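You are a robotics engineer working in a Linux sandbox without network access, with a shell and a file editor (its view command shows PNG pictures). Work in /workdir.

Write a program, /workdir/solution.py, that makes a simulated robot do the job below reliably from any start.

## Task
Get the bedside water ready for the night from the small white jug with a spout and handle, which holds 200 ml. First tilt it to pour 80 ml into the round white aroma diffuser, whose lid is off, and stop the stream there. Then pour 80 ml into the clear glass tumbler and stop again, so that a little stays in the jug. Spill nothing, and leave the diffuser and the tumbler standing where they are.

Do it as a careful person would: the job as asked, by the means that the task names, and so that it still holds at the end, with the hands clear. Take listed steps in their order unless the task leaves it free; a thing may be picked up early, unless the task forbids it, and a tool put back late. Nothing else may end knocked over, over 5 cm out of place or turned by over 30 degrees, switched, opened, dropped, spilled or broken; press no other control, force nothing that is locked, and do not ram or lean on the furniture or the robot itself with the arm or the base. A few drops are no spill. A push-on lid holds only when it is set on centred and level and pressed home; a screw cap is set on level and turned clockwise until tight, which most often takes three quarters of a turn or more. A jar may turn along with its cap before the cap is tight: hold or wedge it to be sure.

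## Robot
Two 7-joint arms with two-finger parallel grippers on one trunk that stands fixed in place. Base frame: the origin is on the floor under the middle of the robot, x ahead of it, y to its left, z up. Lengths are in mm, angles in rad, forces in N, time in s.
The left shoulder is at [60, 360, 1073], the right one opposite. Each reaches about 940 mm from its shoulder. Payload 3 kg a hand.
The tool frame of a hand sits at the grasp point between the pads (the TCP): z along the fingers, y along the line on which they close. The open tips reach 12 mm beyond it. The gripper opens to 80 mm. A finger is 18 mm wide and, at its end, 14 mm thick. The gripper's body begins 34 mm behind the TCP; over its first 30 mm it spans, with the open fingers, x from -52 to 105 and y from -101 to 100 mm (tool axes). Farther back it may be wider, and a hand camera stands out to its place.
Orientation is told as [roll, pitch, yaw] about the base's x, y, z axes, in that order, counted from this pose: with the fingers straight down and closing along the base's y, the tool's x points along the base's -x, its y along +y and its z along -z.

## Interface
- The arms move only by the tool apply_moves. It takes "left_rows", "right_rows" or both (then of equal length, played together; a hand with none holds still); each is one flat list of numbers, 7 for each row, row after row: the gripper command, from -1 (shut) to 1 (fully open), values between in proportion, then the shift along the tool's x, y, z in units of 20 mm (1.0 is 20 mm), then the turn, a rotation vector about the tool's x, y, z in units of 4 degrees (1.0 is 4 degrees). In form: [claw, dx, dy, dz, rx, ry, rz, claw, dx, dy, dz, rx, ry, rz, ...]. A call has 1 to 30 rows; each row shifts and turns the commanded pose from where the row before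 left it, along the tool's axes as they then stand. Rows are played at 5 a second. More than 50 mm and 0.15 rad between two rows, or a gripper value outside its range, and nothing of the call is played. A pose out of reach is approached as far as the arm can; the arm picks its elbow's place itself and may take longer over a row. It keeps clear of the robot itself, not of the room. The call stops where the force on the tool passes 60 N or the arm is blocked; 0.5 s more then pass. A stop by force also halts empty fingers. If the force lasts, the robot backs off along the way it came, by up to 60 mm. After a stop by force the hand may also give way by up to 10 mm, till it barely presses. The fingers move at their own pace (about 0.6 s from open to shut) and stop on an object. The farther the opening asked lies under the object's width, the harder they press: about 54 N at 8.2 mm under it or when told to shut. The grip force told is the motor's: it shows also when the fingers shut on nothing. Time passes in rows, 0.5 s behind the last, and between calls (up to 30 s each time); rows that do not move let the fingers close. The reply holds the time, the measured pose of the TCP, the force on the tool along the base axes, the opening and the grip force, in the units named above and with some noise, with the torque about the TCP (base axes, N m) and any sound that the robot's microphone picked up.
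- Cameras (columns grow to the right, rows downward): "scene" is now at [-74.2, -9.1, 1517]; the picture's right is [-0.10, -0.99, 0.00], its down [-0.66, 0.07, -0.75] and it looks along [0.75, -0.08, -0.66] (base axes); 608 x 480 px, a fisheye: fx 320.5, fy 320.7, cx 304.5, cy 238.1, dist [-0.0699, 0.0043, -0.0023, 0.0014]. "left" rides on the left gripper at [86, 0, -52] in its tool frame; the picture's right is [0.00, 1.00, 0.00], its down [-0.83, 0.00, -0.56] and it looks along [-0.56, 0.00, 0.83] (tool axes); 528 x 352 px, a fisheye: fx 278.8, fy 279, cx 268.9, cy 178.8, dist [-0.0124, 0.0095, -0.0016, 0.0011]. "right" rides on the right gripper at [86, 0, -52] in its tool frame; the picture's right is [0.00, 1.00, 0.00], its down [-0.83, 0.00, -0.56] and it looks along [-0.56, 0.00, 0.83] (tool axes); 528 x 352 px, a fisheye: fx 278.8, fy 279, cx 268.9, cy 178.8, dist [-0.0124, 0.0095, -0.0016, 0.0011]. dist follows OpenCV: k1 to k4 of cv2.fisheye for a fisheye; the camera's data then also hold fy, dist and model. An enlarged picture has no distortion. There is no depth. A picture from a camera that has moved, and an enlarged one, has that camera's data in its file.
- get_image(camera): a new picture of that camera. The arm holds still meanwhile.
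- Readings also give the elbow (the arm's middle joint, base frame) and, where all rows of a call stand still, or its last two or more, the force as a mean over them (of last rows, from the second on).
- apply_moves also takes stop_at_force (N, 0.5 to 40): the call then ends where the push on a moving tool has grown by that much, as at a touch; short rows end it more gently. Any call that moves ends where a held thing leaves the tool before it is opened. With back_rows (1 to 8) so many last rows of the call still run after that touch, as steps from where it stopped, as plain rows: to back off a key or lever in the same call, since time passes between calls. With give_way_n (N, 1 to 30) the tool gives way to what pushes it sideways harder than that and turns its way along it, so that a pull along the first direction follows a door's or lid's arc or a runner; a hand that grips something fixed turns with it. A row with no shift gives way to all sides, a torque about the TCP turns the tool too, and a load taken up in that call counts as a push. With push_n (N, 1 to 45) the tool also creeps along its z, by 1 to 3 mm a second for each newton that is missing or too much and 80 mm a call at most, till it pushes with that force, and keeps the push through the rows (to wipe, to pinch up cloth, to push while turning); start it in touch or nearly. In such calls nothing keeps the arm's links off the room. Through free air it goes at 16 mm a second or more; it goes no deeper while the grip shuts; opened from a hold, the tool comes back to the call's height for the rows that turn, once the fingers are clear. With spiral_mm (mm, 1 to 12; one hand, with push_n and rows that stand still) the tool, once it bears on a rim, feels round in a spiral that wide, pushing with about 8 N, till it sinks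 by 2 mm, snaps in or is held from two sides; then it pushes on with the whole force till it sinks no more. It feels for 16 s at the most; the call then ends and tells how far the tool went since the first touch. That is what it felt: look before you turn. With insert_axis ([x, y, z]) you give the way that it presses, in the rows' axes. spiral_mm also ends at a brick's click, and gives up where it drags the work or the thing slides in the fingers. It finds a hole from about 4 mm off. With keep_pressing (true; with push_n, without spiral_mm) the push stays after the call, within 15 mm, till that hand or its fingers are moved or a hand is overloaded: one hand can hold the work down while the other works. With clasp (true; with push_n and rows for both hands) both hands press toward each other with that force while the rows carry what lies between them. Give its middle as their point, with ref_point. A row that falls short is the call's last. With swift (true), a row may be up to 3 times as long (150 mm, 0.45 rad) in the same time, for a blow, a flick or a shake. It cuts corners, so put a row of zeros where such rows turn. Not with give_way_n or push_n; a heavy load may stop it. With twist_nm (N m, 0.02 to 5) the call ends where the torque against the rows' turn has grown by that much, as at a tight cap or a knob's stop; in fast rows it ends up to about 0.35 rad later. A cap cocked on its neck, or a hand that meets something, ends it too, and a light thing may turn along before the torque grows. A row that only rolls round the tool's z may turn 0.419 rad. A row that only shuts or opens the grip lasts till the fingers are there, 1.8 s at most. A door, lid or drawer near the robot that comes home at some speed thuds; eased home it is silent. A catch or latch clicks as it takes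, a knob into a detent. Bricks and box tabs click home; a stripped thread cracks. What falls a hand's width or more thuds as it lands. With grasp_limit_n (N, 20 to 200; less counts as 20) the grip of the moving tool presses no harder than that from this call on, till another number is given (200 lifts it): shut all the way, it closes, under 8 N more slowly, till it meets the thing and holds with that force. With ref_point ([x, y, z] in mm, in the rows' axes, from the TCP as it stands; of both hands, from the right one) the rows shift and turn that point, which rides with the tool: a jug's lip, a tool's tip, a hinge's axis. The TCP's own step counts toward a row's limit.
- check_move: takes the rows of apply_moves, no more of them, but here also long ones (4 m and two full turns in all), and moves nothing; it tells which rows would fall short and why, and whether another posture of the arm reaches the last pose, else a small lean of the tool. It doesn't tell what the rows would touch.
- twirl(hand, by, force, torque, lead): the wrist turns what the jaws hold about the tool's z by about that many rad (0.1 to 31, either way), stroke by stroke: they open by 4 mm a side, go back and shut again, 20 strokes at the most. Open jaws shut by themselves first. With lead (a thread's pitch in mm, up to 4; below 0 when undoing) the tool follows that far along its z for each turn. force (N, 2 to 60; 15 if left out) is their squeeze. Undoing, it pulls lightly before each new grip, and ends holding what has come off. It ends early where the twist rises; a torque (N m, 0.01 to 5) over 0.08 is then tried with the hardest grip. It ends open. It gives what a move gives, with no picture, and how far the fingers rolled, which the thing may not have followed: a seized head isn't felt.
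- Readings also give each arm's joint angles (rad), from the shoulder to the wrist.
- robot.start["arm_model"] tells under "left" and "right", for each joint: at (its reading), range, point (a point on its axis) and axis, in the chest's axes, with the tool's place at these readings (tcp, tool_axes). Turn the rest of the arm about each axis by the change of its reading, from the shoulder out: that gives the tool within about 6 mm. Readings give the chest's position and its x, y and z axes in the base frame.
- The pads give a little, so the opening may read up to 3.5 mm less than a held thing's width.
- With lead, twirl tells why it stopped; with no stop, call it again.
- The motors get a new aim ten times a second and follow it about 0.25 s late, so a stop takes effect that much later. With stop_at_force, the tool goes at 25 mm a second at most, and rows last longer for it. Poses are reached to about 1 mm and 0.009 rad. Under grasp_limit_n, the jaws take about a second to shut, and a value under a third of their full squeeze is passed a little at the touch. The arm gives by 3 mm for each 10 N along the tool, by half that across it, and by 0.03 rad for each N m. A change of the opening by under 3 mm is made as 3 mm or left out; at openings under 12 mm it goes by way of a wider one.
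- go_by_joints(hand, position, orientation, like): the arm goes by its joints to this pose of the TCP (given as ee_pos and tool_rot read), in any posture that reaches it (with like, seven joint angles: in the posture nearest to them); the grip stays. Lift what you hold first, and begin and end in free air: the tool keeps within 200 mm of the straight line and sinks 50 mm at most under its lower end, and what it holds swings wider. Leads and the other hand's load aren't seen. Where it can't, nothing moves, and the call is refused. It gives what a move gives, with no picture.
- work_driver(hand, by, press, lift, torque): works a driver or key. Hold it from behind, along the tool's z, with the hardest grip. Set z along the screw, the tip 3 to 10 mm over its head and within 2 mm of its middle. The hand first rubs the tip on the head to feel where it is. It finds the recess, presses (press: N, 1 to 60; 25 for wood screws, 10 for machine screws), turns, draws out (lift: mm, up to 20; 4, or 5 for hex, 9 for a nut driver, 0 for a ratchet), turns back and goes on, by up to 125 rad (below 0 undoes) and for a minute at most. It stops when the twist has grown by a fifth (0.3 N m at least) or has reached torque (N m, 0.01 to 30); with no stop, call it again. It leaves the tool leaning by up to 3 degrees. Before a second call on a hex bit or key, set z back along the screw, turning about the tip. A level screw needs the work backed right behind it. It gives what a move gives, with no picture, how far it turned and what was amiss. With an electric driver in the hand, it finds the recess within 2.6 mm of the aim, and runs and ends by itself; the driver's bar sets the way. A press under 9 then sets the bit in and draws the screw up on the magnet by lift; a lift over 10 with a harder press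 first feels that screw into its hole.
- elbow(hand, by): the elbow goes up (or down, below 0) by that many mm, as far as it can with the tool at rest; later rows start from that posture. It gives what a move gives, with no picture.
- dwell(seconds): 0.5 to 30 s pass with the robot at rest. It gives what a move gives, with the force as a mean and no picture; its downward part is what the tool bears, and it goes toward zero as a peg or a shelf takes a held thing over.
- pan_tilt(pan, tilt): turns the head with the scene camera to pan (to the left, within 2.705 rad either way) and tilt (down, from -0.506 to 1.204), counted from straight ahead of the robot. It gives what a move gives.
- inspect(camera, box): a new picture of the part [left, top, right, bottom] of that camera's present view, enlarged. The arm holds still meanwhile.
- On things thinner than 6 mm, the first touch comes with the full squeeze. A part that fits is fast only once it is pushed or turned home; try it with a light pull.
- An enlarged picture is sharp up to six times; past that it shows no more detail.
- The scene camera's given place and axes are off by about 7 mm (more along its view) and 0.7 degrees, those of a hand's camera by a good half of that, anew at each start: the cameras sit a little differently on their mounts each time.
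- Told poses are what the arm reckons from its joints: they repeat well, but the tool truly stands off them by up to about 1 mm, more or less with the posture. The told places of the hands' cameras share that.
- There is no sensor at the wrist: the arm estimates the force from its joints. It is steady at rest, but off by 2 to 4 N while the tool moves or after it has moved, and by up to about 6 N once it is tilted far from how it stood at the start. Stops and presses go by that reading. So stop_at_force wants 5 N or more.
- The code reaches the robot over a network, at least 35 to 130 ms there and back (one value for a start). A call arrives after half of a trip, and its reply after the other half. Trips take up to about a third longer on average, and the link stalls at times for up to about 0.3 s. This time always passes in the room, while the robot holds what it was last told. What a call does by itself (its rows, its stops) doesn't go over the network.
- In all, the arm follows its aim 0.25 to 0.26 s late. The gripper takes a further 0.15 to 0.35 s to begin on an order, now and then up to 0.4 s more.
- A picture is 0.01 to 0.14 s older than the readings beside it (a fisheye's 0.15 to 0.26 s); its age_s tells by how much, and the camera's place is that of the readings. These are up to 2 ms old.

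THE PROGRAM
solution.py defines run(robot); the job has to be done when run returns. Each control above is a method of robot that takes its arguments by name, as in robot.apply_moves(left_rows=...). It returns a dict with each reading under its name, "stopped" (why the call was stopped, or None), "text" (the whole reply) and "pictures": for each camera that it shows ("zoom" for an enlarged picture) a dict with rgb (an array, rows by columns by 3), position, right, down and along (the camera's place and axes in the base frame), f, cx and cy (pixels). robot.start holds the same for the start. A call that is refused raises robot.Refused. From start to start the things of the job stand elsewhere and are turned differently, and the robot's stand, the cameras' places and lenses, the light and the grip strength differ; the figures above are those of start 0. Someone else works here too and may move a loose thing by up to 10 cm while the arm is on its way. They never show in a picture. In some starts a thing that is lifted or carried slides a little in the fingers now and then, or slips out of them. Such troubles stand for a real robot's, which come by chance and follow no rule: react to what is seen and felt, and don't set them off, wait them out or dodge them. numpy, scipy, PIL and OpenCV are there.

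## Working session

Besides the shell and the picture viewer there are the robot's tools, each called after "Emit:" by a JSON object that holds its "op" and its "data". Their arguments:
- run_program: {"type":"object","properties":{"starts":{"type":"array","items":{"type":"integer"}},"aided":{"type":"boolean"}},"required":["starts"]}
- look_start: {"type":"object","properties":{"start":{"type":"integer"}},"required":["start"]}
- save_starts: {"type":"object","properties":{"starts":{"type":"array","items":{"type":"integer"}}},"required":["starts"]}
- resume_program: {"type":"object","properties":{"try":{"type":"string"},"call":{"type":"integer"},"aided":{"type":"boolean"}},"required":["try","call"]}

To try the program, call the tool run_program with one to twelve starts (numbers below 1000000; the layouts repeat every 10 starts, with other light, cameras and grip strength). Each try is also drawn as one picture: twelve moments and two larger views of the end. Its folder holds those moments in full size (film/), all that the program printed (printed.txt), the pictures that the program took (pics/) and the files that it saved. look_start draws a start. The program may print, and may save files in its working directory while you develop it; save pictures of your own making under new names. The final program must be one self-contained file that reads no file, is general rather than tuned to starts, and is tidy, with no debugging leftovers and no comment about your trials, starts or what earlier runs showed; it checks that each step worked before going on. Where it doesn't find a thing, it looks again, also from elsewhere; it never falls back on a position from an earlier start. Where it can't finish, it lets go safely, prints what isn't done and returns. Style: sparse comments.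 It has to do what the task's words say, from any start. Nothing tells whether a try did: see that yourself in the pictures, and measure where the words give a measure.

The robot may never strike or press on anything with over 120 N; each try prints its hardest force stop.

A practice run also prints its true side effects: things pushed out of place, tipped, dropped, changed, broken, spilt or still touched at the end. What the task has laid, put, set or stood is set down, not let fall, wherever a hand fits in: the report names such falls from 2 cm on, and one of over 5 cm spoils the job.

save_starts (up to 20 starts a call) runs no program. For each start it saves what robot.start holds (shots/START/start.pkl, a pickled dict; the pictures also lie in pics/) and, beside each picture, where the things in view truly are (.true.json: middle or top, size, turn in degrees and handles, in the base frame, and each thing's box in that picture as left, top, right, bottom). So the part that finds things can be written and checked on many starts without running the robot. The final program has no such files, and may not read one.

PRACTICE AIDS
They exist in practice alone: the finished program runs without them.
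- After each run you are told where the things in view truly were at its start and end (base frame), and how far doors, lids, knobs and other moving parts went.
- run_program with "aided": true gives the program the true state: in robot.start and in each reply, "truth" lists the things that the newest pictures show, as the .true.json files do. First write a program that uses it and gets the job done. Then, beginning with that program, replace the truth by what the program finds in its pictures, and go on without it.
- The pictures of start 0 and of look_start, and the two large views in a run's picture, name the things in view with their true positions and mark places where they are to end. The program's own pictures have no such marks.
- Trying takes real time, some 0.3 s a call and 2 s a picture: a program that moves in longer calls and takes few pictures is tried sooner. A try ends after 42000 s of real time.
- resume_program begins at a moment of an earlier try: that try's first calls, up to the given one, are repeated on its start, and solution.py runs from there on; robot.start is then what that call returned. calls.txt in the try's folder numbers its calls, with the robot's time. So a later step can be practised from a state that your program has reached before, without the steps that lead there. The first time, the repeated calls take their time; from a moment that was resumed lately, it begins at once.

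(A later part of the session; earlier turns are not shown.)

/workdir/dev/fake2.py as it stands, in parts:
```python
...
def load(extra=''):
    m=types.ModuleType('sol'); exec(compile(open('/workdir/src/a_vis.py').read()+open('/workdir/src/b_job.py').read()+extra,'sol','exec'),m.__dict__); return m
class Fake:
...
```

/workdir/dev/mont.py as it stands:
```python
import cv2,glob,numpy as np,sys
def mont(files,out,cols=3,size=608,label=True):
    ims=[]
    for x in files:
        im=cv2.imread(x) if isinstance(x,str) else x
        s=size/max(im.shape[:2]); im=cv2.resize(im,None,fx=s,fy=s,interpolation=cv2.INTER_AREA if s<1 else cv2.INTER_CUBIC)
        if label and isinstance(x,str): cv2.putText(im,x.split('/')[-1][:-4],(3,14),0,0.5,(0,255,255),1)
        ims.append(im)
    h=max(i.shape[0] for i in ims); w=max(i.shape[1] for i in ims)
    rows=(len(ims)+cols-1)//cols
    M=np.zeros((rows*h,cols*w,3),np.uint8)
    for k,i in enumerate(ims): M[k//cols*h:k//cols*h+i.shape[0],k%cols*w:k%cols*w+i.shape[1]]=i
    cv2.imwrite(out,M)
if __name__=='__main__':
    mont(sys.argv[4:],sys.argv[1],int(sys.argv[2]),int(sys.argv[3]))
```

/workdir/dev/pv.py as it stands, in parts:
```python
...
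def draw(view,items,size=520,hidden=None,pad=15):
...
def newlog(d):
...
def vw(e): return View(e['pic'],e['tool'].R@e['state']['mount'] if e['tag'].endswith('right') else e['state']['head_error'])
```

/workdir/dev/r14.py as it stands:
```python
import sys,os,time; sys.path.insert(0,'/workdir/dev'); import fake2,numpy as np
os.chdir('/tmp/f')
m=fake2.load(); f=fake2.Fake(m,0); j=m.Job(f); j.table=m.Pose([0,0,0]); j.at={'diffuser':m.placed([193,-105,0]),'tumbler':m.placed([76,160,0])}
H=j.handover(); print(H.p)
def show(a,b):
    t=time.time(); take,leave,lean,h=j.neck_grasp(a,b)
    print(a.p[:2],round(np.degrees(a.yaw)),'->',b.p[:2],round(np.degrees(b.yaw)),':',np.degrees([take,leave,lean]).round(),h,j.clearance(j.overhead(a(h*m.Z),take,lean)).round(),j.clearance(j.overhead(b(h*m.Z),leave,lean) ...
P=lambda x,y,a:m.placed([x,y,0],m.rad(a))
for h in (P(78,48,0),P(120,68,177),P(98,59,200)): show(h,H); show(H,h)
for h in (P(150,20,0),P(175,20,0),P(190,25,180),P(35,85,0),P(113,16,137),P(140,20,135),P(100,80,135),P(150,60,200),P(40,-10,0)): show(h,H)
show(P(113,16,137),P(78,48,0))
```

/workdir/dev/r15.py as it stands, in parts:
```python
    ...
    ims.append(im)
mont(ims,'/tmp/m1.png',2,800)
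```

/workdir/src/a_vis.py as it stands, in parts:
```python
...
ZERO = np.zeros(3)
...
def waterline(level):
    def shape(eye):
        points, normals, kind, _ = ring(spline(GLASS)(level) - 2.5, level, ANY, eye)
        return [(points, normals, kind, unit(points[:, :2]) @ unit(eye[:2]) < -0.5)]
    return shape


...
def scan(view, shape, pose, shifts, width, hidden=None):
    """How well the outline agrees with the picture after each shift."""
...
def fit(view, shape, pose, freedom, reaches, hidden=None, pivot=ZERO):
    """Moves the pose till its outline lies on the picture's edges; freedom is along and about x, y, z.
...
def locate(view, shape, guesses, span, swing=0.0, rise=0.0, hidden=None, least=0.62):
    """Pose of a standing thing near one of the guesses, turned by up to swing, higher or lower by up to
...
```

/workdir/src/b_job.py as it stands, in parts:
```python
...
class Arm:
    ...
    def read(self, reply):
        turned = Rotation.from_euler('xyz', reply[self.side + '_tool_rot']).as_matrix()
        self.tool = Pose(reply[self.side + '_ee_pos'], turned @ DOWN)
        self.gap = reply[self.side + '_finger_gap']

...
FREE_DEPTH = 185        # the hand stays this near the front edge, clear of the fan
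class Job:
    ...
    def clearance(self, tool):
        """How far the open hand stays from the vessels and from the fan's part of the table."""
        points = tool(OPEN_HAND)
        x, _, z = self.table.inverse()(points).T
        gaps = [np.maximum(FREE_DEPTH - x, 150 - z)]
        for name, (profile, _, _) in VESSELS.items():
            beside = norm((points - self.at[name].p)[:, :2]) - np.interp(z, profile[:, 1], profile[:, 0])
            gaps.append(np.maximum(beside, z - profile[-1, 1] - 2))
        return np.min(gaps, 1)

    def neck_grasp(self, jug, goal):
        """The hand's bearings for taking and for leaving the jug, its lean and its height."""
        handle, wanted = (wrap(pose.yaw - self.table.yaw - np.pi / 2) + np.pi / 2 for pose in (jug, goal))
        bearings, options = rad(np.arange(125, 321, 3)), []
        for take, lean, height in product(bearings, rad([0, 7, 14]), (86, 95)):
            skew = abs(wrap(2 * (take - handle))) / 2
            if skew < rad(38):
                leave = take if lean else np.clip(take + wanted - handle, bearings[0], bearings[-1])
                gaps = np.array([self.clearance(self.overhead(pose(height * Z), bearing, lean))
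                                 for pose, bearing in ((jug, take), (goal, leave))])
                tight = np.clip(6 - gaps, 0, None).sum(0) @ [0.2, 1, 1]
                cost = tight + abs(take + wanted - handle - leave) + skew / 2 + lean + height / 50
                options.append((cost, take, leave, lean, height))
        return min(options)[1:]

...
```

Emit:
{"op": "run_program", "data": {"starts": [30,31,34,37], "aided": true}}

```text
start 30: the program ran to its end; ended at 186 s after 118 calls; force stops 0; side effects: none; picture: runs/021_start30/film.png
truly, at the start (base frame, mm): milk jug middle [459.0, -158.0, 550.0], turned 40.0 degrees; aroma diffuser middle [634.0, -213.0, 576.0], turned -140.0 degrees; tumbler middle [390.0, -72.0, 546.0], turned 136.0 degrees; fan head middle [614.0, -18.0, 722.0], turned to -0.0 degrees (shut 0.0, open 25.0); fan rotor middle [626.0, -32.0, 722.0], turned to -0.0 degrees (shut 0.0, open 360.0); parcel scale tare button middle [596.0, -302.0, 524.0], slid to -0.0 (shut 0.0, open 3.0); desk fan plug middle [642.0, 169.0, 590.0], turned -50.0 degrees; parcel scale middle [615.0, -226.0, 516.0], turned -126.0 degrees; fan off button middle [508.0, 45.0, 523.0], slid to -0.0 (shut 0.0, open 3.0); fan high button middle [514.0, -2.0, 523.0], slid to -0.0 (shut 0.0, open 3.0); desk fan middle [563.0, 25.0, 589.0], turned 40.0 degrees
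truly, at the end (base frame, mm): milk jug middle [507.0, -139.0, 550.0], turned 42.0 degrees; aroma diffuser middle [634.0, -213.0, 576.0], turned -140.0 degrees; tumbler middle [390.0, -72.0, 546.0], turned 136.0 degrees; fan rotor middle [638.0, -15.0, 722.0], turned to 0.0 degrees (shut 0.0, open 360.0); aroma diffuser power button middle [601.0, -157.0, 576.0], slid to -0.0 (shut 0.0, open 3.0); parcel scale tare button middle [596.0, -302.0, 524.0], slid to -0.0 (shut 0.0, open 3.0); fan head middle [625.0, -2.0, 722.0], turned to -0.0 degrees (shut 0.0, open 25.0); parcel scale middle [615.0, -226.0, 516.0], turned -126.0 degrees; jar candle middle [769.0, -197.0, 548.0], turned -140.0 degrees
truly, parts that move: fan head turns from 0 (shut) to 25 (open) degrees: -0 at the start, -0 to -0 on the way, -0 at the end; fan rotor turns from 0 (shut) to 360 (open) degrees: -0 at the start, -0 to -0 on the way, 0 at the end; parcel scale tare button slides from 0 (shut) to 3 (open) mm: -0 at the start, -0 to -0 on the way, -0 at the end; fan off button slides from 0 (shut) to 3 (open) mm: -0 at the start, -0 to -0 on the way, -0 at the end; fan high button slides from 0 (shut) to 3 (open) mm: -0 at the start, -0 to -0 on the way, -0 at the end; aroma diffuser power button slides from 0 (shut) to 3 (open) mm: -0 at the start, -0 to -0 on the way, -0 at the end; top bedside drawer slides from 0 (shut) to 292 (open) mm: 41.3 at the start, 41.3 to 41.3 on the way, 41.3 at the end; middle bedside drawer slides from 0 (shut) to 292 (open) mm: 0 at the start, 0 to 0 on the way, 0 at the end
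dev: standing the jug at (160, 30, 0)
dev: now the job
The level in the tumbler shows about 75 ml
diffuser 81 with rest 120 -> tumbler 80
Done: 81 of 80 ml poured into the diffuser
Done: 79 of 80 ml poured into the tumbler

start 31: the program ran to its end; ended at 190 s after 126 calls; force stops 0; side effects: none; picture: runs/021_start31/film.png
truly, at the start (base frame, mm): milk jug middle [428.0, 13.0, 550.0], turned -136.0 degrees; aroma diffuser middle [619.0, -37.0, 576.0], turned -134.0 degrees; tumbler middle [317.0, 66.0, 546.0], turned -58.0 degrees; fan head middle [576.0, 154.0, 722.0], turned to -0.0 degrees (shut 0.0, open 25.0); fan rotor middle [589.0, 142.0, 722.0], turned to -0.0 degrees (shut 0.0, open 360.0); desk fan plug middle [581.0, 344.0, 590.0], turned -44.0 degrees; desk fan middle [519.0, 191.0, 589.0], turned 46.0 degrees; fan off button middle [462.0, 204.0, 523.0], slid to -0.0 (shut 0.0, open 3.0); fan high button middle [474.0, 158.0, 523.0], slid to -0.0 (shut 0.0, open 3.0); desk fan cord middle [545.0, 317.0, 516.0]; aroma diffuser power button middle [579.0, 15.0, 576.0], slid to -0.0 (shut 0.0, open 3.0); parcel scale tare button middle [592.0, -129.0, 524.0], slid to -0.0 (shut 0.0, open 3.0); diffuser lid middle [661.0, 174.0, 520.0], turned -134.0 degrees; parcel scale middle [601.0, -52.0, 515.0], turned -120.0 degrees
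truly, at the end (base frame, mm): milk jug middle [457.0, -7.0, 550.0], turned -136.0 degrees; aroma diffuser middle [619.0, -37.0, 576.0], turned -134.0 degrees; tumbler middle [317.0, 66.0, 546.0], turned -58.0 degrees; fan head middle [581.0, 168.0, 722.0], turned to -0.0 degrees (shut 0.0, open 25.0); fan rotor middle [595.0, 156.0, 722.0], turned to 0.1 degrees (shut 0.0, open 360.0); plush cushion middle [872.0, -645.0, 796.0]; parcel scale tare button middle [592.0, -129.0, 524.0], slid to -0.0 (shut 0.0, open 3.0)
truly, parts that move: fan head turns from 0 (shut) to 25 (open) degrees: -0 at the start, -0 to -0 on the way, -0 at the end; fan rotor turns from 0 (shut) to 360 (open) degrees: -0 at the start, -0 to 0.1 on the way, 0.1 at the end; fan off button slides from 0 (shut) to 3 (open) mm: -0 at the start, -0 to -0 on the way, -0 at the end; fan high button slides from 0 (shut) to 3 (open) mm: -0 at the start, -0 to -0 on the way, -0 at the end; aroma diffuser power button slides from 0 (shut) to 3 (open) mm: -0 at the start, -0 to -0 on the way, -0 at the end; parcel scale tare button slides from 0 (shut) to 3 (open) mm: -0 at the start, -0 to -0 on the way, -0 at the end; top bedside drawer slides from 0 (shut) to 292 (open) mm: 0 at the start, 0 to 0 on the way, 0 at the end; fan low button slides from 0 (shut) to 3 (open) mm: -0 at the start, -0 to -0 on the way, -0 at the end
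dev: standing the jug at (168, 35, 180)
dev: now the job
The level in the tumbler shows about 81 ml
diffuser 82 with rest 119 -> tumbler 81
Done: 82 of 80 ml poured into the diffuser
Done: 80 of 80 ml poured into the tumbler

start 34: the program ran to its end; ended at 189 s after 125 calls; force stops 0; side effects: none; picture: runs/021_start34/film.png
truly, at the start (base frame, mm): milk jug middle [452.0, -38.0, 551.0], turned -125.0 degrees; aroma diffuser middle [638.0, -62.0, 577.0], turned -134.0 degrees; tumbler middle [347.0, 34.0, 547.0], turned 46.0 degrees; fan head middle [597.0, 129.0, 723.0], turned to -0.0 degrees (shut 0.0, open 25.0); fan rotor middle [610.0, 116.0, 723.0], turned to -0.0 degrees (shut 0.0, open 360.0); desk fan plug middle [604.0, 319.0, 592.0], turned -44.0 degrees; desk fan middle [541.0, 167.0, 590.0], turned 46.0 degrees; fan off button middle [484.0, 180.0, 524.0], slid to -0.0 (shut 0.0, open 3.0); fan high button middle [495.0, 134.0, 524.0], slid to -0.0 (shut 0.0, open 3.0); aroma diffuser power button middle [599.0, -10.0, 577.0], slid to -0.0 (shut 0.0, open 3.0); desk fan cord middle [568.0, 293.0, 518.0]; parcel scale tare button middle [610.0, -155.0, 525.0], slid to -0.0 (shut 0.0, open 3.0); diffuser lid middle [682.0, 148.0, 521.0], turned -134.0 degrees
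truly, at the end (base frame, mm): milk jug middle [451.0, -3.0, 551.0], turned -125.0 degrees; aroma diffuser middle [638.0, -62.0, 577.0], turned -134.0 degrees; tumbler middle [347.0, 34.0, 547.0], turned 46.0 degrees; fan head middle [597.0, 129.0, 723.0], turned to -0.0 degrees (shut 0.0, open 25.0); fan rotor middle [610.0, 116.0, 723.0], turned to -0.0 degrees (shut 0.0, open 360.0); parcel scale tare button middle [610.0, -155.0, 525.0], slid to -0.0 (shut 0.0, open 3.0)
truly, parts that move: fan head turns from 0 (shut) to 25 (open) degrees: -0 at the start, -0 to -0 on the way, -0 at the end; fan rotor turns from 0 (shut) to 360 (open) degrees: -0 at the start, -0 to -0 on the way, -0 at the end; fan off button slides from 0 (shut) to 3 (open) mm: -0 at the start, -0 to -0 on the way, -0 at the end; fan high button slides from 0 (shut) to 3 (open) mm: -0 at the start, -0 to -0 on the way, -0 at the end; aroma diffuser power button slides from 0 (shut) to 3 (open) mm: -0 at the start, -0 to -0 on the way, -0 at the end; parcel scale tare button slides from 0 (shut) to 3 (open) mm: -0 at the start, -0 to -0 on the way, -0 at the end; top bedside drawer slides from 0 (shut) to 292 (open) mm: 0 at the start, 0 to 0 on the way, 0 at the end; middle bedside drawer slides from 0 (shut) to 292 (open) mm: 0 at the start, 0 to 0 on the way, 0 at the end
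dev: standing the jug at (150, 75, 190)
dev: now the job
The level in the tumbler shows about 83 ml
diffuser 79 with rest 118 -> tumbler 82
Done: 79 of 80 ml poured into the diffuser
Done: 80 of 80 ml poured into the tumbler

start 37: the program ran to its end; ended at 196 s after 124 calls; force stops 0; side effects: none; picture: runs/021_start37/film.png
truly, at the start (base frame, mm): milk jug middle [483.0, -121.0, 542.0], turned 45.0 degrees; aroma diffuser middle [663.0, -160.0, 568.0], turned -135.0 degrees; tumbler middle [438.0, -8.0, 538.0], turned 129.0 degrees; fan head middle [625.0, 32.0, 714.0], turned to -0.0 degrees (shut 0.0, open 25.0); fan rotor middle [638.0, 19.0, 714.0], turned to -0.0 degrees (shut 0.0, open 360.0); desk fan plug middle [635.0, 222.0, 583.0], turned -45.0 degrees; desk fan middle [569.0, 71.0, 581.0], turned 45.0 degrees; parcel scale tare button middle [633.0, -252.0, 516.0], slid to -0.0 (shut 0.0, open 3.0); fan off button middle [513.0, 85.0, 515.0], slid to -0.0 (shut 0.0, open 3.0); fan high button middle [523.0, 39.0, 515.0], slid to -0.0 (shut 0.0, open 3.0); desk fan cord middle [599.0, 196.0, 509.0]
truly, at the end (base frame, mm): milk jug middle [524.0, -203.0, 542.0], turned 43.0 degrees; aroma diffuser middle [663.0, -160.0, 568.0], turned -135.0 degrees; tumbler middle [438.0, -8.0, 538.0], turned 129.0 degrees; parcel scale tare button middle [633.0, -252.0, 516.0], slid to -0.0 (shut 0.0, open 3.0); fan rotor middle [638.0, 19.0, 714.0], turned to -0.0 degrees (shut 0.0, open 360.0); aroma diffuser power button middle [625.0, -107.0, 568.0], slid to -0.0 (shut 0.0, open 3.0); fan head middle [625.0, 32.0, 714.0], turned to -0.0 degrees (shut 0.0, open 25.0); parcel scale middle [645.0, -174.0, 508.0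], turned -121.0 degrees
truly, parts that move: fan head turns from 0 (shut) to 25 (open) degrees: -0 at the start, -0 to -0 on the way, -0 at the end; fan rotor turns from 0 (shut) to 360 (open) degrees: -0 at the start, -0 to -0 on the way, -0 at the end; parcel scale tare button slides from 0 (shut) to 3 (open) mm: -0 at the start, -0 to -0 on the way, -0 at the end; fan off button slides from 0 (shut) to 3 (open) mm: -0 at the start, -0 to -0 on the way, -0 at the end; fan high button slides from 0 (shut) to 3 (open) mm: -0 at the start, -0 to -0 on the way, -0 at the end; aroma diffuser power button slides from 0 (shut) to 3 (open) mm: -0 at the start, -0 to -0 on the way, -0 at the end; top bedside drawer slides from 0 (shut) to 292 (open) mm: 33 at the start, 33 to 33 on the way, 33 at the end; middle bedside drawer slides from 0 (shut) to 292 (open) mm: 0 at the start, 0 to 0 on the way, 0 at the end
dev: standing the jug at (45, -40, 0)
dev: now the job
The level in the tumbler shows about 73 ml
diffuser 78 with rest 120 -> tumbler 80
Done: 79 of 80 ml poured into the diffuser
Done: 80 of 80 ml poured into the tumbler
```

```bash
cd /workdir; head -60 runs/021_start30/trace.txt | cut -c1-170; tail -22 runs/021_start30/trace.txt | cut -c1-170
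```

```text
   3.5   move 4 [0.0, 0.164, 0.038, 2.323, -0.01, 0.654, 0.045] F [-2.3, -1.1, 0.5] gap 79.9 0.0
   5.9   q 0.97
   5.9   q 0.98
   5.9   q 0.9
  12.1   move 6 [-0.024, 0.14, 0.12, 2.391, -0.033, 0.611, -0.574] F [0.5, -1.1, -1.2] gap 79.9 0.0
  13.8   move 6 [0.082, 0.475, 0.073, 2.412, -0.14, 0.258, -0.41] F [-0.8, -1.6, -0.1] gap 79.9 0.0
  15.6   move 6 [0.464, 0.45, -0.003, 2.684, -0.145, 0.007, -0.096] F [-1.3, 0.2, -0.1] gap 79.9 0.1
  15.6   q 0.96
  15.6   q 0.95
  15.6   q 0.86
  15.6 measure [ 415.21 -255.06  499.68] 39.9 {'jug': [443.1, -170.2, 499.7], 'diffuser': [631.3, -214.6, 499.7], 'tumbler': [387.6, -72.4, 499.7]} [  5.71 -13.59  -0.32]
  18.1   move 6 [0.391, 0.897, 0.0, 2.492, -0.154, -0.487, -0.145] F [-0.3, -0.2, -0.1] gap 79.9 0.2
  18.1   q 0.82
  18.1 jug [75.8 47.3  0.5] 0.71 q 0.82
  20.5   move 6 [0.398, 1.023, 0.002, 2.375, -0.145, -0.497, -0.147] F [-1.0, 0.8, -0.5] gap 79.9 0.0
  22.1   move 3 [0.398, 1.023, 0.003, 2.379, -0.14, -0.503, -0.143] F [-1.2, 0.9, 0.8] gap 61.9 38.7
  27.9   move 26 [0.389, 1.016, 0.028, 2.162, -0.148, -0.272, -0.134] F [-0.7, -1.3, -4.7] gap 61.6 39.5
  29.2   move 4 [0.384, 1.033, 0.031, 2.15, -0.152, -0.281, -0.136] F [-0.6, -1.1, 2.1] gap 61.6 39.1
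  31.4   move 3 [0.384, 1.033, 0.031, 2.15, -0.152, -0.281, -0.136] F [0.0, -0.2, 0.5] gap 79.6 0.0
  33.2   move 6 [0.337, 0.693, 0.049, 2.464, -0.178, -0.253, -0.136] F [-1.2, -0.4, -1.2] gap 79.6 0.0
  33.2   q 0.9
  33.2 jug [159.7  30.2   1. ] 2.52 q 0.9
  36.7   move 14 [-0.215, 0.169, 0.253, 2.32, -0.077, 0.663, 0.098] F [-1.1, -0.9, -0.4] gap 79.6 0.0
  42.0   move 4 [-0.119, 0.271, 0.284, 2.108, -0.113, 0.78, 0.239] F [0.3, -1.5, -0.8] gap 79.6 0.0
  43.2   move 3 [-0.213, 0.166, 0.248, 2.328, -0.065, 0.646, 0.086] F [-1.1, 1.1, 0.0] gap 79.6 0.0
  46.5   q 0.96
  46.5   q 0.98
  46.5   q 0.93
  52.2   move 6 [-0.009, 0.141, 0.103, 2.391, -0.028, 0.606, -0.583] F [-2.3, -1.2, 0.8] gap 79.6 0.2
  54.0   move 6 [0.096, 0.475, 0.065, 2.414, -0.126, 0.251, -0.422] F [-1.0, -0.7, -1.6] gap 79.6 0.1
  55.8   move 6 [0.461, 0.454, 0.003, 2.681, -0.117, 0.009, -0.113] F [-0.1, -0.7, -1.8] gap 79.6 0.1
  55.8   q 0.96
  55.8   q 0.97
  55.8   q 0.86
  55.8 measure [ 414.98 -255.96  500.08] 39.9 {'jug': [517.8, -129.3, 500.1], 'diffuser': [631.1, -214.9, 500.1], 'tumbler': [387.7, -72.7, 500.1]} [  5.41 -14.55   0.08]
  58.6   move 7 [0.466, 0.902, 0.003, 2.128, 0.054, 0.106, 0.113] F [-1.9, -5.1, -0.3] gap 79.6 0.1
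  58.6   q 0.99
  58.6 jug [1.617e+02 3.080e+01 1.000e-01] 2.15 q 0.99
  61.1   move 6 [0.49, 1.014, -0.012, 2.04, 0.042, 0.091, 0.117] F [-0.8, -0.7, 1.0] gap 79.6 0.2
  63.1   move 3 [0.487, 1.014, -0.009, 2.04, 0.042, 0.089, 0.113] F [-1.5, -1.4, -0.3] gap 61.2 38.9
  69.7   move 30 [0.407, 0.956, -0.164, 2.318, -0.794, -0.18, -0.885] F [0.0, -0.6, -6.5] gap 61.2 39.3
  71.6   move 7 [0.389, 0.969, -0.188, 2.255, -1.112, -0.169, -1.241] F [-1.2, -1.1, -5.2] gap 61.2 39.3
  73.1 STOP stopped in row 4 (right hand): the force on the tool changed by as much as was asked; the commanded pose now lies on the row's line, as far along as the tool 
  73.1   move 4 [0.394, 0.988, -0.192, 2.239, -1.108, -0.175, -1.239] F [-1.0, -0.3, -3.4] gap 61.2 38.9
  74.6   move 3 [0.394, 0.988, -0.192, 2.239, -1.108, -0.175, -1.239] F [-1.0, -0.2, -0.2] gap 79.9 0.0
  76.4   move 6 [0.171, 0.613, -0.037, 2.536, -1.143, -0.021, -1.346] F [0.9, -0.8, -0.3] gap 79.9 0.1
  76.4   q 0.94
  76.4 jug [43.2 17.8 -0.1] 134.44 q 0.94
  81.3   move 21 [0.356, 0.445, 0.009, 2.707, 0.101, -0.009, 0.349] F [-0.6, -1.6, -1.6] gap 19.8 0.1
  84.7   move 14 [-1.51, 1.384, 0.651, 2.423, 0.34, 0.798, -0.213] F [-0.4, 2.8, 1.2] gap 19.8 0.0
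  86.6   move 7 [-1.293, 1.632, 0.485, 2.037, 0.391, 0.906, -0.368] F [-0.3, 2.7, 1.7] gap 19.8 0.0
  86.6   q 0.95
  86.6 jug [41.9 19.7  0.9] 134.48 q 0.95
  90.6   move 12 [-0.953, 1.635, 0.447, 1.972, 0.792, 0.93, -0.621] F [-0.8, 1.2, 2.2] gap 19.8 0.0
  90.6   q 0.87
  90.6 jug [41.9 19.3  0.3] 133.97 q 0.87
  92.5   move 3 [-0.953, 1.635, 0.445, 1.972, 0.792, 0.93, -0.618] F [-0.8, 1.7, 2.0] gap 8.6 39.6
  92.5 track tilt -0.11 true 1 seat [63.4  4.1 47.4] rot [-0.4 -0.2  0.1] q 0.87 gap 8.6
  95.0   move 9 [-1.038, 1.37, 0.539, 2.285, 0.873, 0.88, -0.606] F [-0.4, 2.5, -3.6] gap 8.6 38.7
  95.0 track tilt -1.39 true 1 seat [63.8  4.6 47.8] rot [ 0.6 -1.8  0.6] q 0.87 gap 8.6
 148.4 track tilt -0.15 true 1 seat [63.5  3.2 47.5] rot [ 0.6 -0.9 -0.7] q 0.82 gap 7.9
 149.9   move 4 [-0.932, 1.621, 0.438, 1.979, 0.838, 0.934, -0.635] F [-1.4, 3.7, 2.4] gap 7.9 39.1
 151.3   move 3 [-0.93, 1.623, 0.436, 1.977, 0.84, 0.935, -0.627] F [-1.8, 1.8, 1.7] gap 19.8 0.0
 153.7   move 9 [-0.897, 1.573, 0.38, 1.97, 0.878, 1.018, -0.653] F [-1.1, 2.4, 1.2] gap 19.8 0.1
 153.7   q 0.92
 155.4   move 5 [-0.93, 1.531, 0.323, 1.951, 0.827, 1.1, -0.627] F [-0.3, 3.2, 2.6] gap 19.8 0.0
 159.9   move 19 [0.504, 0.454, -0.014, 2.679, 0.653, 0.01, -0.077] F [-0.8, -0.5, 0.3] gap 19.8 0.0
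 159.9   q 0.93
 159.9 jug [41.  19.3  0.4] 134.65 q 0.93
 165.7   move 25 [0.363, 0.85, -0.136, 2.391, -0.817, -0.14, -1.894] F [-1.0, 0.4, -0.9] gap 79.6 0.1
 165.7   q 0.93
 165.7 jug [43.4 16.5  0.6] 134.36 q 0.93
 168.2   move 6 [0.389, 0.979, -0.157, 2.293, -0.799, -0.182, -1.885] F [-0.4, -0.3, -0.7] gap 79.6 0.0
 169.8   move 3 [0.389, 0.981, -0.157, 2.292, -0.803, -0.183, -1.887] F [0.1, -1.2, -1.0] gap 60.8 39.0
 176.3   move 30 [0.518, 0.967, 0.0, 2.175, 0.41, 0.0, -0.56] F [-0.8, -0.3, -2.8] gap 60.8 38.7
 177.3   move 2 [0.531, 0.97, -0.009, 2.157, 0.41, 0.017, -0.553] F [-1.1, -0.3, -2.5] gap 60.8 38.7
 178.6   move 4 [0.527, 0.993, -0.005, 2.138, 0.407, 0.01, -0.553] F [-0.8, -0.8, -2.5] gap 60.8 38.6
 180.2   move 3 [0.525, 0.993, -0.005, 2.138, 0.407, 0.01, -0.553] F [-1.0, -0.2, 0.0] gap 79.9 0.0
 181.9   move 6 [0.559, 0.646, -0.049, 2.424, 0.396, 0.077, -0.546] F [0.0, -0.3, -0.7] gap 79.9 0.1
 181.9   q 0.96
 181.9 jug [124.7  30.6   0.3] 2.19 q 0.96
 185.4   move 14 [0.562, 0.197, -0.52, 2.309, 0.159, 0.672, -0.075] F [-1.1, -0.7, 0.1] gap 79.9 0.0
```

View /workdir/runs/021_start30/film.png

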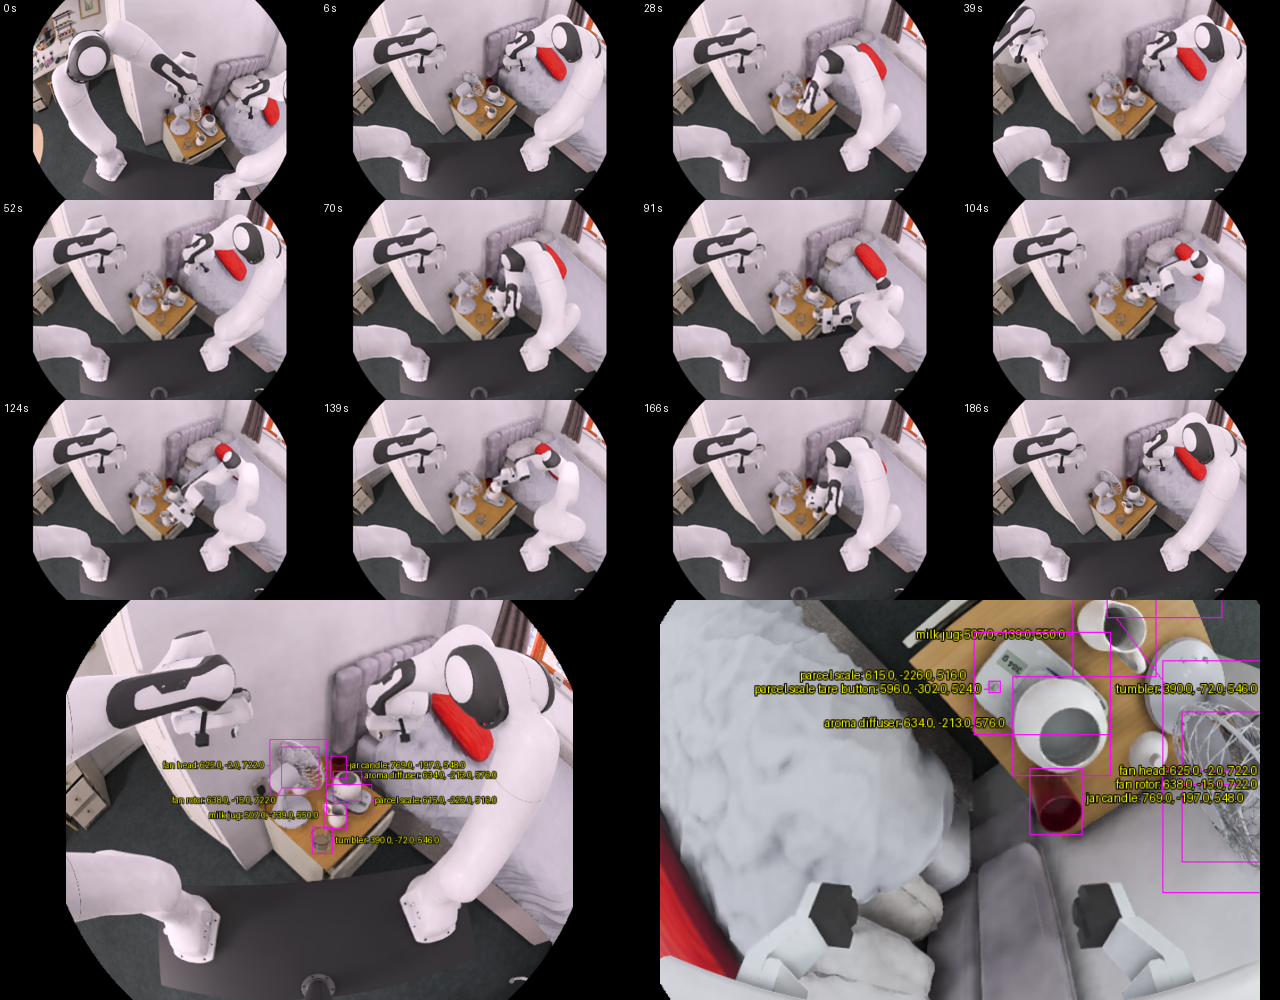

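```bash
cd /workdir/dev; export OMP_NUM_THREADS=1; python - <<'E'
import pickle
for s in (30,31):
    L=pickle.load(open(f'/workdir/runs/021_start{s}/log.pkl','rb')); last=None
    for e in L:
        t={t['name']:t for t in e['truth'] or []}.get('fan head')
        if t and e['clock']<100: print(s,e['clock'],e['tag'],t['centre'])
E
cd ..; python - <<'E'
s=open('src/b_job.py').read()
s=s.replace("gaps = [np.maximum(FREE_DEPTH - x, 150 - z)]","gaps = [FREE_DEPTH + 0.4 * np.clip(200 - z, 0, None) - x]")
s=s.replace("@ [0.2, 1, 1]","@ [1, 4, 4]")
open('src/b_job.py','w').write(s)
E
python dev/r14.py; grep -n "STOP" runs/021_*/trace.txt | cut -c1-120; sed -n 30,48p runs/021_start31/trace.txt | cut -c1-150
```

```text
30 5.9 0:<module>/run/_run/survey:scene [614.0, -18.0, 722.0]
30 5.9 1:<module>/run/_run/survey:zoom [614.0, -18.0, 722.0]
30 5.9 2:run/_run/<lambda>/_views:zoom [614.0, -18.0, 722.0]
30 5.9 3:run/_run/<lambda>/_views:zoom [614.0, -18.0, 722.0]
30 13.8 4:<module>/run/_run/measure:right [614.0, -18.0, 722.0]
30 15.6 5:<module>/run/_run/measure:right [614.0, -18.0, 722.0]
30 18.1 6:_run/shift_jug/take_neck/check_jug:right [614.0, -18.0, 722.0]
30 33.2 7:run/_run/shift_jug/check_jug:right [614.0, -18.0, 722.0]
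30 46.5 8:survey:scene [614.0, -18.0, 722.0]
30 46.5 9:survey:zoom [614.0, -18.0, 722.0]
30 54.0 10:measure:right [614.0, -18.0, 722.0]
30 55.8 11:measure:right [614.0, -18.0, 722.0]
30 58.6 12:shift_jug/take_neck/check_jug:right [621.0, -9.0, 722.0]
30 76.4 13:shift_jug/check_jug:right [625.0, -2.0, 722.0]
30 86.6 14:take_handle/check_jug:right [625.0, -2.0, 722.0]
30 90.6 15:take_handle/check_jug:right [625.0, -2.0, 722.0]
30 92.5 16:take_handle/track/jug_fits:right [625.0, -2.0, 722.0]
30 95.0 17:fill/approach/track/jug_fits:right [625.0, -2.0, 722.0]
30 97.5 18:fill/approach/track/jug_fits:right [625.0, -2.0, 722.0]
30 97.5 19:fill/approach:zoom [625.0, -2.0, 722.0]
31 6.3 0:<module>/run/_run/survey:scene [576.0, 154.0, 722.0]
31 6.3 1:<module>/run/_run/survey:zoom [576.0, 154.0, 722.0]
31 6.3 2:run/_run/<lambda>/_views:zoom [576.0, 154.0, 722.0]
31 6.3 3:run/_run/<lambda>/_views:zoom [576.0, 154.0, 722.0]
31 14.3 4:<module>/run/_run/measure:right [576.0, 154.0, 722.0]
31 16.1 5:<module>/run/_run/measure:right [576.0, 154.0, 722.0]
31 18.7 6:_run/shift_jug/take_neck/check_jug:right [576.0, 154.0, 722.0]
31 35.0 7:run/_run/shift_jug/check_jug:right [576.0, 155.0, 722.0]
31 49.1 8:survey:scene [576.0, 155.0, 722.0]
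31 49.1 9:survey:zoom [576.0, 155.0, 722.0]
31 56.8 10:measure:right [576.0, 155.0, 722.0]
31 58.7 11:measure:right [576.0, 155.0, 722.0]
31 61.3 12:shift_jug/take_neck/check_jug:right [581.0, 160.0, 722.0]
31 75.8 13:shift_jug/check_jug:right [581.0, 168.0, 722.0]
31 77.9 14:shift_jug/take_neck/check_jug:right [581.0, 168.0, 722.0]
31 89.8 15:shift_jug/check_jug:right [581.0, 168.0, 722.0]
31 97.0 16:take_handle/check_jug:right [581.0, 168.0, 722.0]
[41. 25.  0.]
[78. 48.] 0 -> [41. 25.] 135 : [179. 314.   0.] 86 [57. 54. 22.] [63. 49. 28.] 0.02
[41. 25.] 135 -> [78. 48.] 0 : [314. 179.   0.] 86 [63. 49. 28.] [57. 54. 22.] 0.03
[120.  68.] 177 -> [41. 25.] 135 : [176. 134.   0.] 86 [15. 40. 17.] [63. 99. 28.] 0.02
[41. 25.] 135 -> [120.  68.] 177 : [134. 176.   0.] 86 [63. 99. 28.] [15. 40. 17.] 0.03
[98. 59.] -160 -> [41. 25.] 135 : [200. 135.   0.] 86 [36. 41. 12.] [64. 99. 28.] 0.02
[41. 25.] 135 -> [98. 59.] -160 : [134. 199.   0.] 86 [63. 99. 28.] [38. 41. 12.] 0.03
[150.  20.] 0 -> [41. 25.] 135 : [164. 164.  14.] 86 [ 8.  8. 32.] [117. 105.  19.] 0.02
[175.  20.] 0 -> [41. 25.] 135 : [179. 179.  14.] 95 [-17.   6.  33.] [117.  89.  36.] 0.02
[190.  25.] 180 -> [41. 25.] 135 : [179. 179.  14.] 95 [-32.   6.  44.] [117.  89.  36.] 0.02
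[35. 85.] 0 -> [41. 25.] 135 : [188. 320.   0.] 86 [100. 102.   7.] [63. 52. 28.] 0.02
[113.  16.] 137 -> [41. 25.] 135 : [149. 147.   0.] 86 [ 7. 41. 35.] [76. 98. 28.] 0.03
[140.  20.] 135 -> [41. 25.] 135 : [164. 164.   7.] 86 [ 9. 12. 27.] [108. 100.  24.] 0.03
[100.  80.] 135 -> [41. 25.] 135 : [137. 137.   0.] 86 [  7. 103.  25.] [ 66. 100.  28.] 0.03
[150.  60.] -160 -> [41. 25.] 135 : [197. 197.  14.] 86 [ 6. 24. 19.] [115.  63.  35.] 0.02
[ 40. -10.] 0 -> [41. 25.] 135 : [179. 314.   0.] 86 [95. 77. 31.] [63. 49. 28.] 0.02
[113.  16.] 137 -> [78. 48.] 0 : [173. 125.   0.] 86 [22. 17. 28.] [20. 91. 28.] 0.03
runs/021_start30/trace.txt:43:  73.1 STOP stopped in row 4 (right hand): the force on the tool changed by as much as was
  55.0   move 7 [0.175, 0.243, 0.194, 2.246, -0.077, 0.66, -0.407] F [-0.1, 0.0, 1.4] gap 79.7 0.0
  56.8   move 6 [0.29, 0.552, 0.134, 2.244, -0.192, 0.36, -0.237] F [-0.6, -0.9, 1.4] gap 79.7 0.1
  58.7   move 6 [0.628, 0.527, 0.073, 2.471, -0.23, 0.152, 0.098] F [-0.2, -0.9, 1.5] gap 79.7 0.1
  58.7   q 0.92
  58.7   q 0.93
  58.7   q 0.71
  58.7 measure [ 408.34 -111.03  497.75] 47.25 {'jug': [496.9, 36.1, 497.7], 'diffuser': [616.5, -38.9, 497.7], 'tumbler': [315.3, 63.0, 497.7]} [-1.6
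  61.3   move 7 [0.757, 0.995, -0.026, 1.941, -0.073, 0.072, 0.387] F [-3.2, -8.0, 4.3] gap 79.7 0.2
  61.3   q 0.91
  61.3 jug [168.8  35.2   1. ] 177.36 q 0.91
  63.8   move 6 [0.785, 1.112, -0.045, 1.812, -0.08, 0.119, 0.389] F [-1.2, 0.1, -0.2] gap 79.7 0.1
  65.9   move 3 [0.778, 1.112, -0.038, 1.813, -0.08, 0.117, 0.386] F [-0.3, -0.3, -0.4] gap 60.5 56.8
  71.0   move 23 [0.75, 0.993, -0.066, 2.251, -0.091, -0.222, 0.37] F [-1.3, 0.3, -1.7] gap 60.5 57.1
  72.4   move 4 [0.75, 1.014, -0.065, 2.236, -0.089, -0.227, 0.37] F [-1.8, -1.0, -1.5] gap 60.5 56.8
  74.0   move 3 [0.75, 1.014, -0.065, 2.236, -0.089, -0.227, 0.37] F [-1.9, -1.0, 2.0] gap 79.7 0.0
  75.8   move 6 [0.757, 0.66, -0.08, 2.541, -0.094, -0.18, 0.353] F [-1.3, -2.1, 1.1] gap 79.7 0.1
  75.8   q 0.93
  75.8 jug [41.2 21.   1. ] 176.36 q 0.93
  77.9   move 7 [0.634, 0.864, 0.002, 2.265, -0.255, 0.017, 0.133] F [-0.8, -1.4, 0.4] gap 79.7 0.0
```

```bash
cd /workdir; export OMP_NUM_THREADS=1; for f in runs/01[4-6]_*/trace.txt runs/02*/trace.txt; do echo -n "$f: "; grep "book diffuser" $f | awk '{printf "%s+%s=%.0f  ", $4,$6,$4+$6}'; echo; done; python dev/fake2.py | grep -e '->' -e NOT -e Inter
```

```text
runs/015_start25/trace.txt: 49+146.2=195  74+126.31=200  83+122.3=205  83+119.8=203  
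runs/015_start27/trace.txt: 50+146.0=196  76+126.78=203  78+124.28=202  
runs/015_start29/trace.txt: 49+146.87=196  75+127.7=203  77+125.2=202  
runs/016_start30/trace.txt: 53+148.59=202  72+131.7=204  81+125.54=207  82+123.04=205  
runs/016_start31/trace.txt: 56+146.05=202  72+131.08=203  81+124.96=206  82+122.46=204  
runs/016_start32/trace.txt: 52+146.77=199  73+128.13=201  81+124.2=205  81+121.7=203  
runs/016_start33/trace.txt: 54+144.96=199  72+128.43=200  82+122.46=204  83+119.96=203  
runs/016_start34/trace.txt: 53+147.92=201  70+130.96=201  81+124.13=205  82+121.63=204  
runs/016_start35/trace.txt: 53+146.62=200  71+129.8=201  81+123.42=204  82+120.92=203  
runs/016_start36/trace.txt: 51+147.2=198  72+128.41=200  79+123.5=202  80+121.0=201  
runs/016_start37/trace.txt: 57+142.21=199  74+128.63=203  80+125.25=205  81+122.75=204  
runs/016_start38/trace.txt: 53+147.12=200  71+130.21=201  82+123.87=206  83+121.37=204  
runs/016_start39/trace.txt: 54+146.97=201  72+131.25=203  81+124.93=206  82+122.43=204  
runs/020_start31/trace.txt: 54+145.45=199  75+124.6=200  78+120.6=199  
runs/020_start32/trace.txt: 53+145.71=199  72+124.47=196  76+120.47=196  
runs/020_start33/trace.txt: 56+144.53=201  73+124.98=198  75+120.98=196  
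runs/020_start35/trace.txt: 54+145.24=199  74+123.2=197  77+119.2=196  
runs/020_start36/trace.txt: 51+146.91=198  73+122.39=195  77+118.39=195  
runs/020_start39/trace.txt: 54+145.37=199  76+123.54=200  79+119.54=199  
runs/021_start30/trace.txt: 57+144.11=201  78+121.23=199  81+120.23=201  
runs/021_start31/trace.txt: 56+143.31=199  80+119.35=199  82+118.35=200  
runs/021_start34/trace.txt: 55+144.87=200  77+121.02=198  79+120.02=199  
runs/021_start37/trace.txt: 58+142.71=201  76+122.5=198  79+121.5=200  
  -> 0 {'diffuser': 79, 'tumbler': 80, 'spill': 0} t 110 calls 42 ik 0.1 q7 -2.84 0.75 jug [-0.  0. -1.] 0
  -> 1 {'diffuser': 79, 'tumbler': 80, 'spill': 0} t 100 calls 42 ik 0.2 q7 -0.96 0.77 jug [ 0. -0. -0.] 0
  -> 4 {'diffuser': 79, 'tumbler': 80, 'spill': 0} t 99 calls 42 ik 0.1 q7 -0.93 0.79 jug [ 0. -0. -1.] 0
  -> 8 {'diffuser': 79, 'tumbler': 80, 'spill': 0} t 110 calls 42 ik 0.2 q7 -2.4 0.96 jug [-0. -0. -1.] 0
Interrupted: the jug is not where it was
  -> 0 {'diffuser': 79, 'tumbler': 80, 'spill': 0} t 134 calls 55 ik 0.1 q7 -2.84 0.75 jug [55.  7. -1.] 80
  -> 1 {'diffuser': 79, 'tumbler': 80, 'spill': 0} t 131 calls 56 ik 0.2 q7 -1.65 0.77 jug [ 21. -18.  -1.] 87
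Interrupted: the tumbler is not where it was
NOT DONE: the jug was not put back
  -> 3 {'diffuser': 79, 'tumbler': 80, 'spill': 0} t 145 calls 60 ik 0.2 q7 -1.66 0.8 jug [  3. -57.  -1.] 135
```

```bash
cd /workdir/dev; export OMP_NUM_THREADS=1; cat > r16.py <<'E'
from pv import *
import glob
ims=[]
for d in sorted(glob.glob('/workdir/runs/'+sys.argv[1]+'_*/log.pkl')):
    d=d.split('/')[-2]; L=newlog(d)
    for e in L:
        if e['tag'].endswith('check_level:zoom'):
            v=vw(e); g=e['at']['tumbler']
            t=locate(v,tumbler_shape,[g],0,least=0.5); t,share=fit(v,tumbler_rim,t,[30,30,30,0,0,0],(1,.7,.7))
            lv=np.arange(20,55,.25); sc=np.array([scan(v,waterline(l),t,ZERO[None],.6)[0] for l in lv])
            pk=[i for i in range(1,len(lv)-1) if sc[i]>=sc[i-1] and sc[i]>sc[i+1]]; pk.sort(key=lambda i:-sc[i])
            print(d,round(share,2),(t.p-g.p).round(1),[(round(3.6*(lv[i]-14.9)),round(float(sc[i]),2)) for i in pk[:4]])
            im=draw(v,[(tumbler_shape,t),(waterline(lv[pk[0]]),t)],400); cv2.putText(im,d,(5,20),0,.6,(0,255,255),2); ims.append(im); break
mont(ims,'/tmp/m1.png',5,400)
E
python r16.py '02*'
```

```text
020_start31 0.97 [ 0.1  0.3 -3.4] [(84, 0.51), (42, 0.28), (28, 0.22), (116, 0.18)]
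020_start32 0.94 [-2.1 -1.1 -0.5] [(82, 0.54), (33, 0.26), (46, 0.24), (67, 0.21)]
020_start33 0.9 [ 4.  -1.5 -7.7] [(82, 0.53), (68, 0.24), (38, 0.24), (29, 0.2)]
020_start35 0.87 [-0.9 -0.3 -1.2] [(85, 0.57), (42, 0.28), (26, 0.23), (59, 0.17)]
020_start36 0.97 [-8.9 -0.6  9. ] [(85, 0.5), (41, 0.29), (23, 0.22), (62, 0.16)]
020_start39 0.96 [  5.3   1.4 -10. ] [(78, 0.53), (40, 0.28), (61, 0.22), (143, 0.15)]
021_start30 0.96 [-0.3 -2.1 -1.6] [(75, 0.57), (35, 0.31), (62, 0.25), (49, 0.21)]
021_start31 0.98 [-0.6 -0.5 -2.7] [(81, 0.51), (40, 0.27), (118, 0.2), (128, 0.16)]
021_start34 0.87 [ 4.8  0.5 -9.1] [(83, 0.49), (42, 0.25), (34, 0.2), (129, 0.18)]
021_start37 0.96 [ 17.3  -2.6 -26.4] [(73, 0.59), (23, 0.3), (25, 0.3), (31, 0.29)]
```

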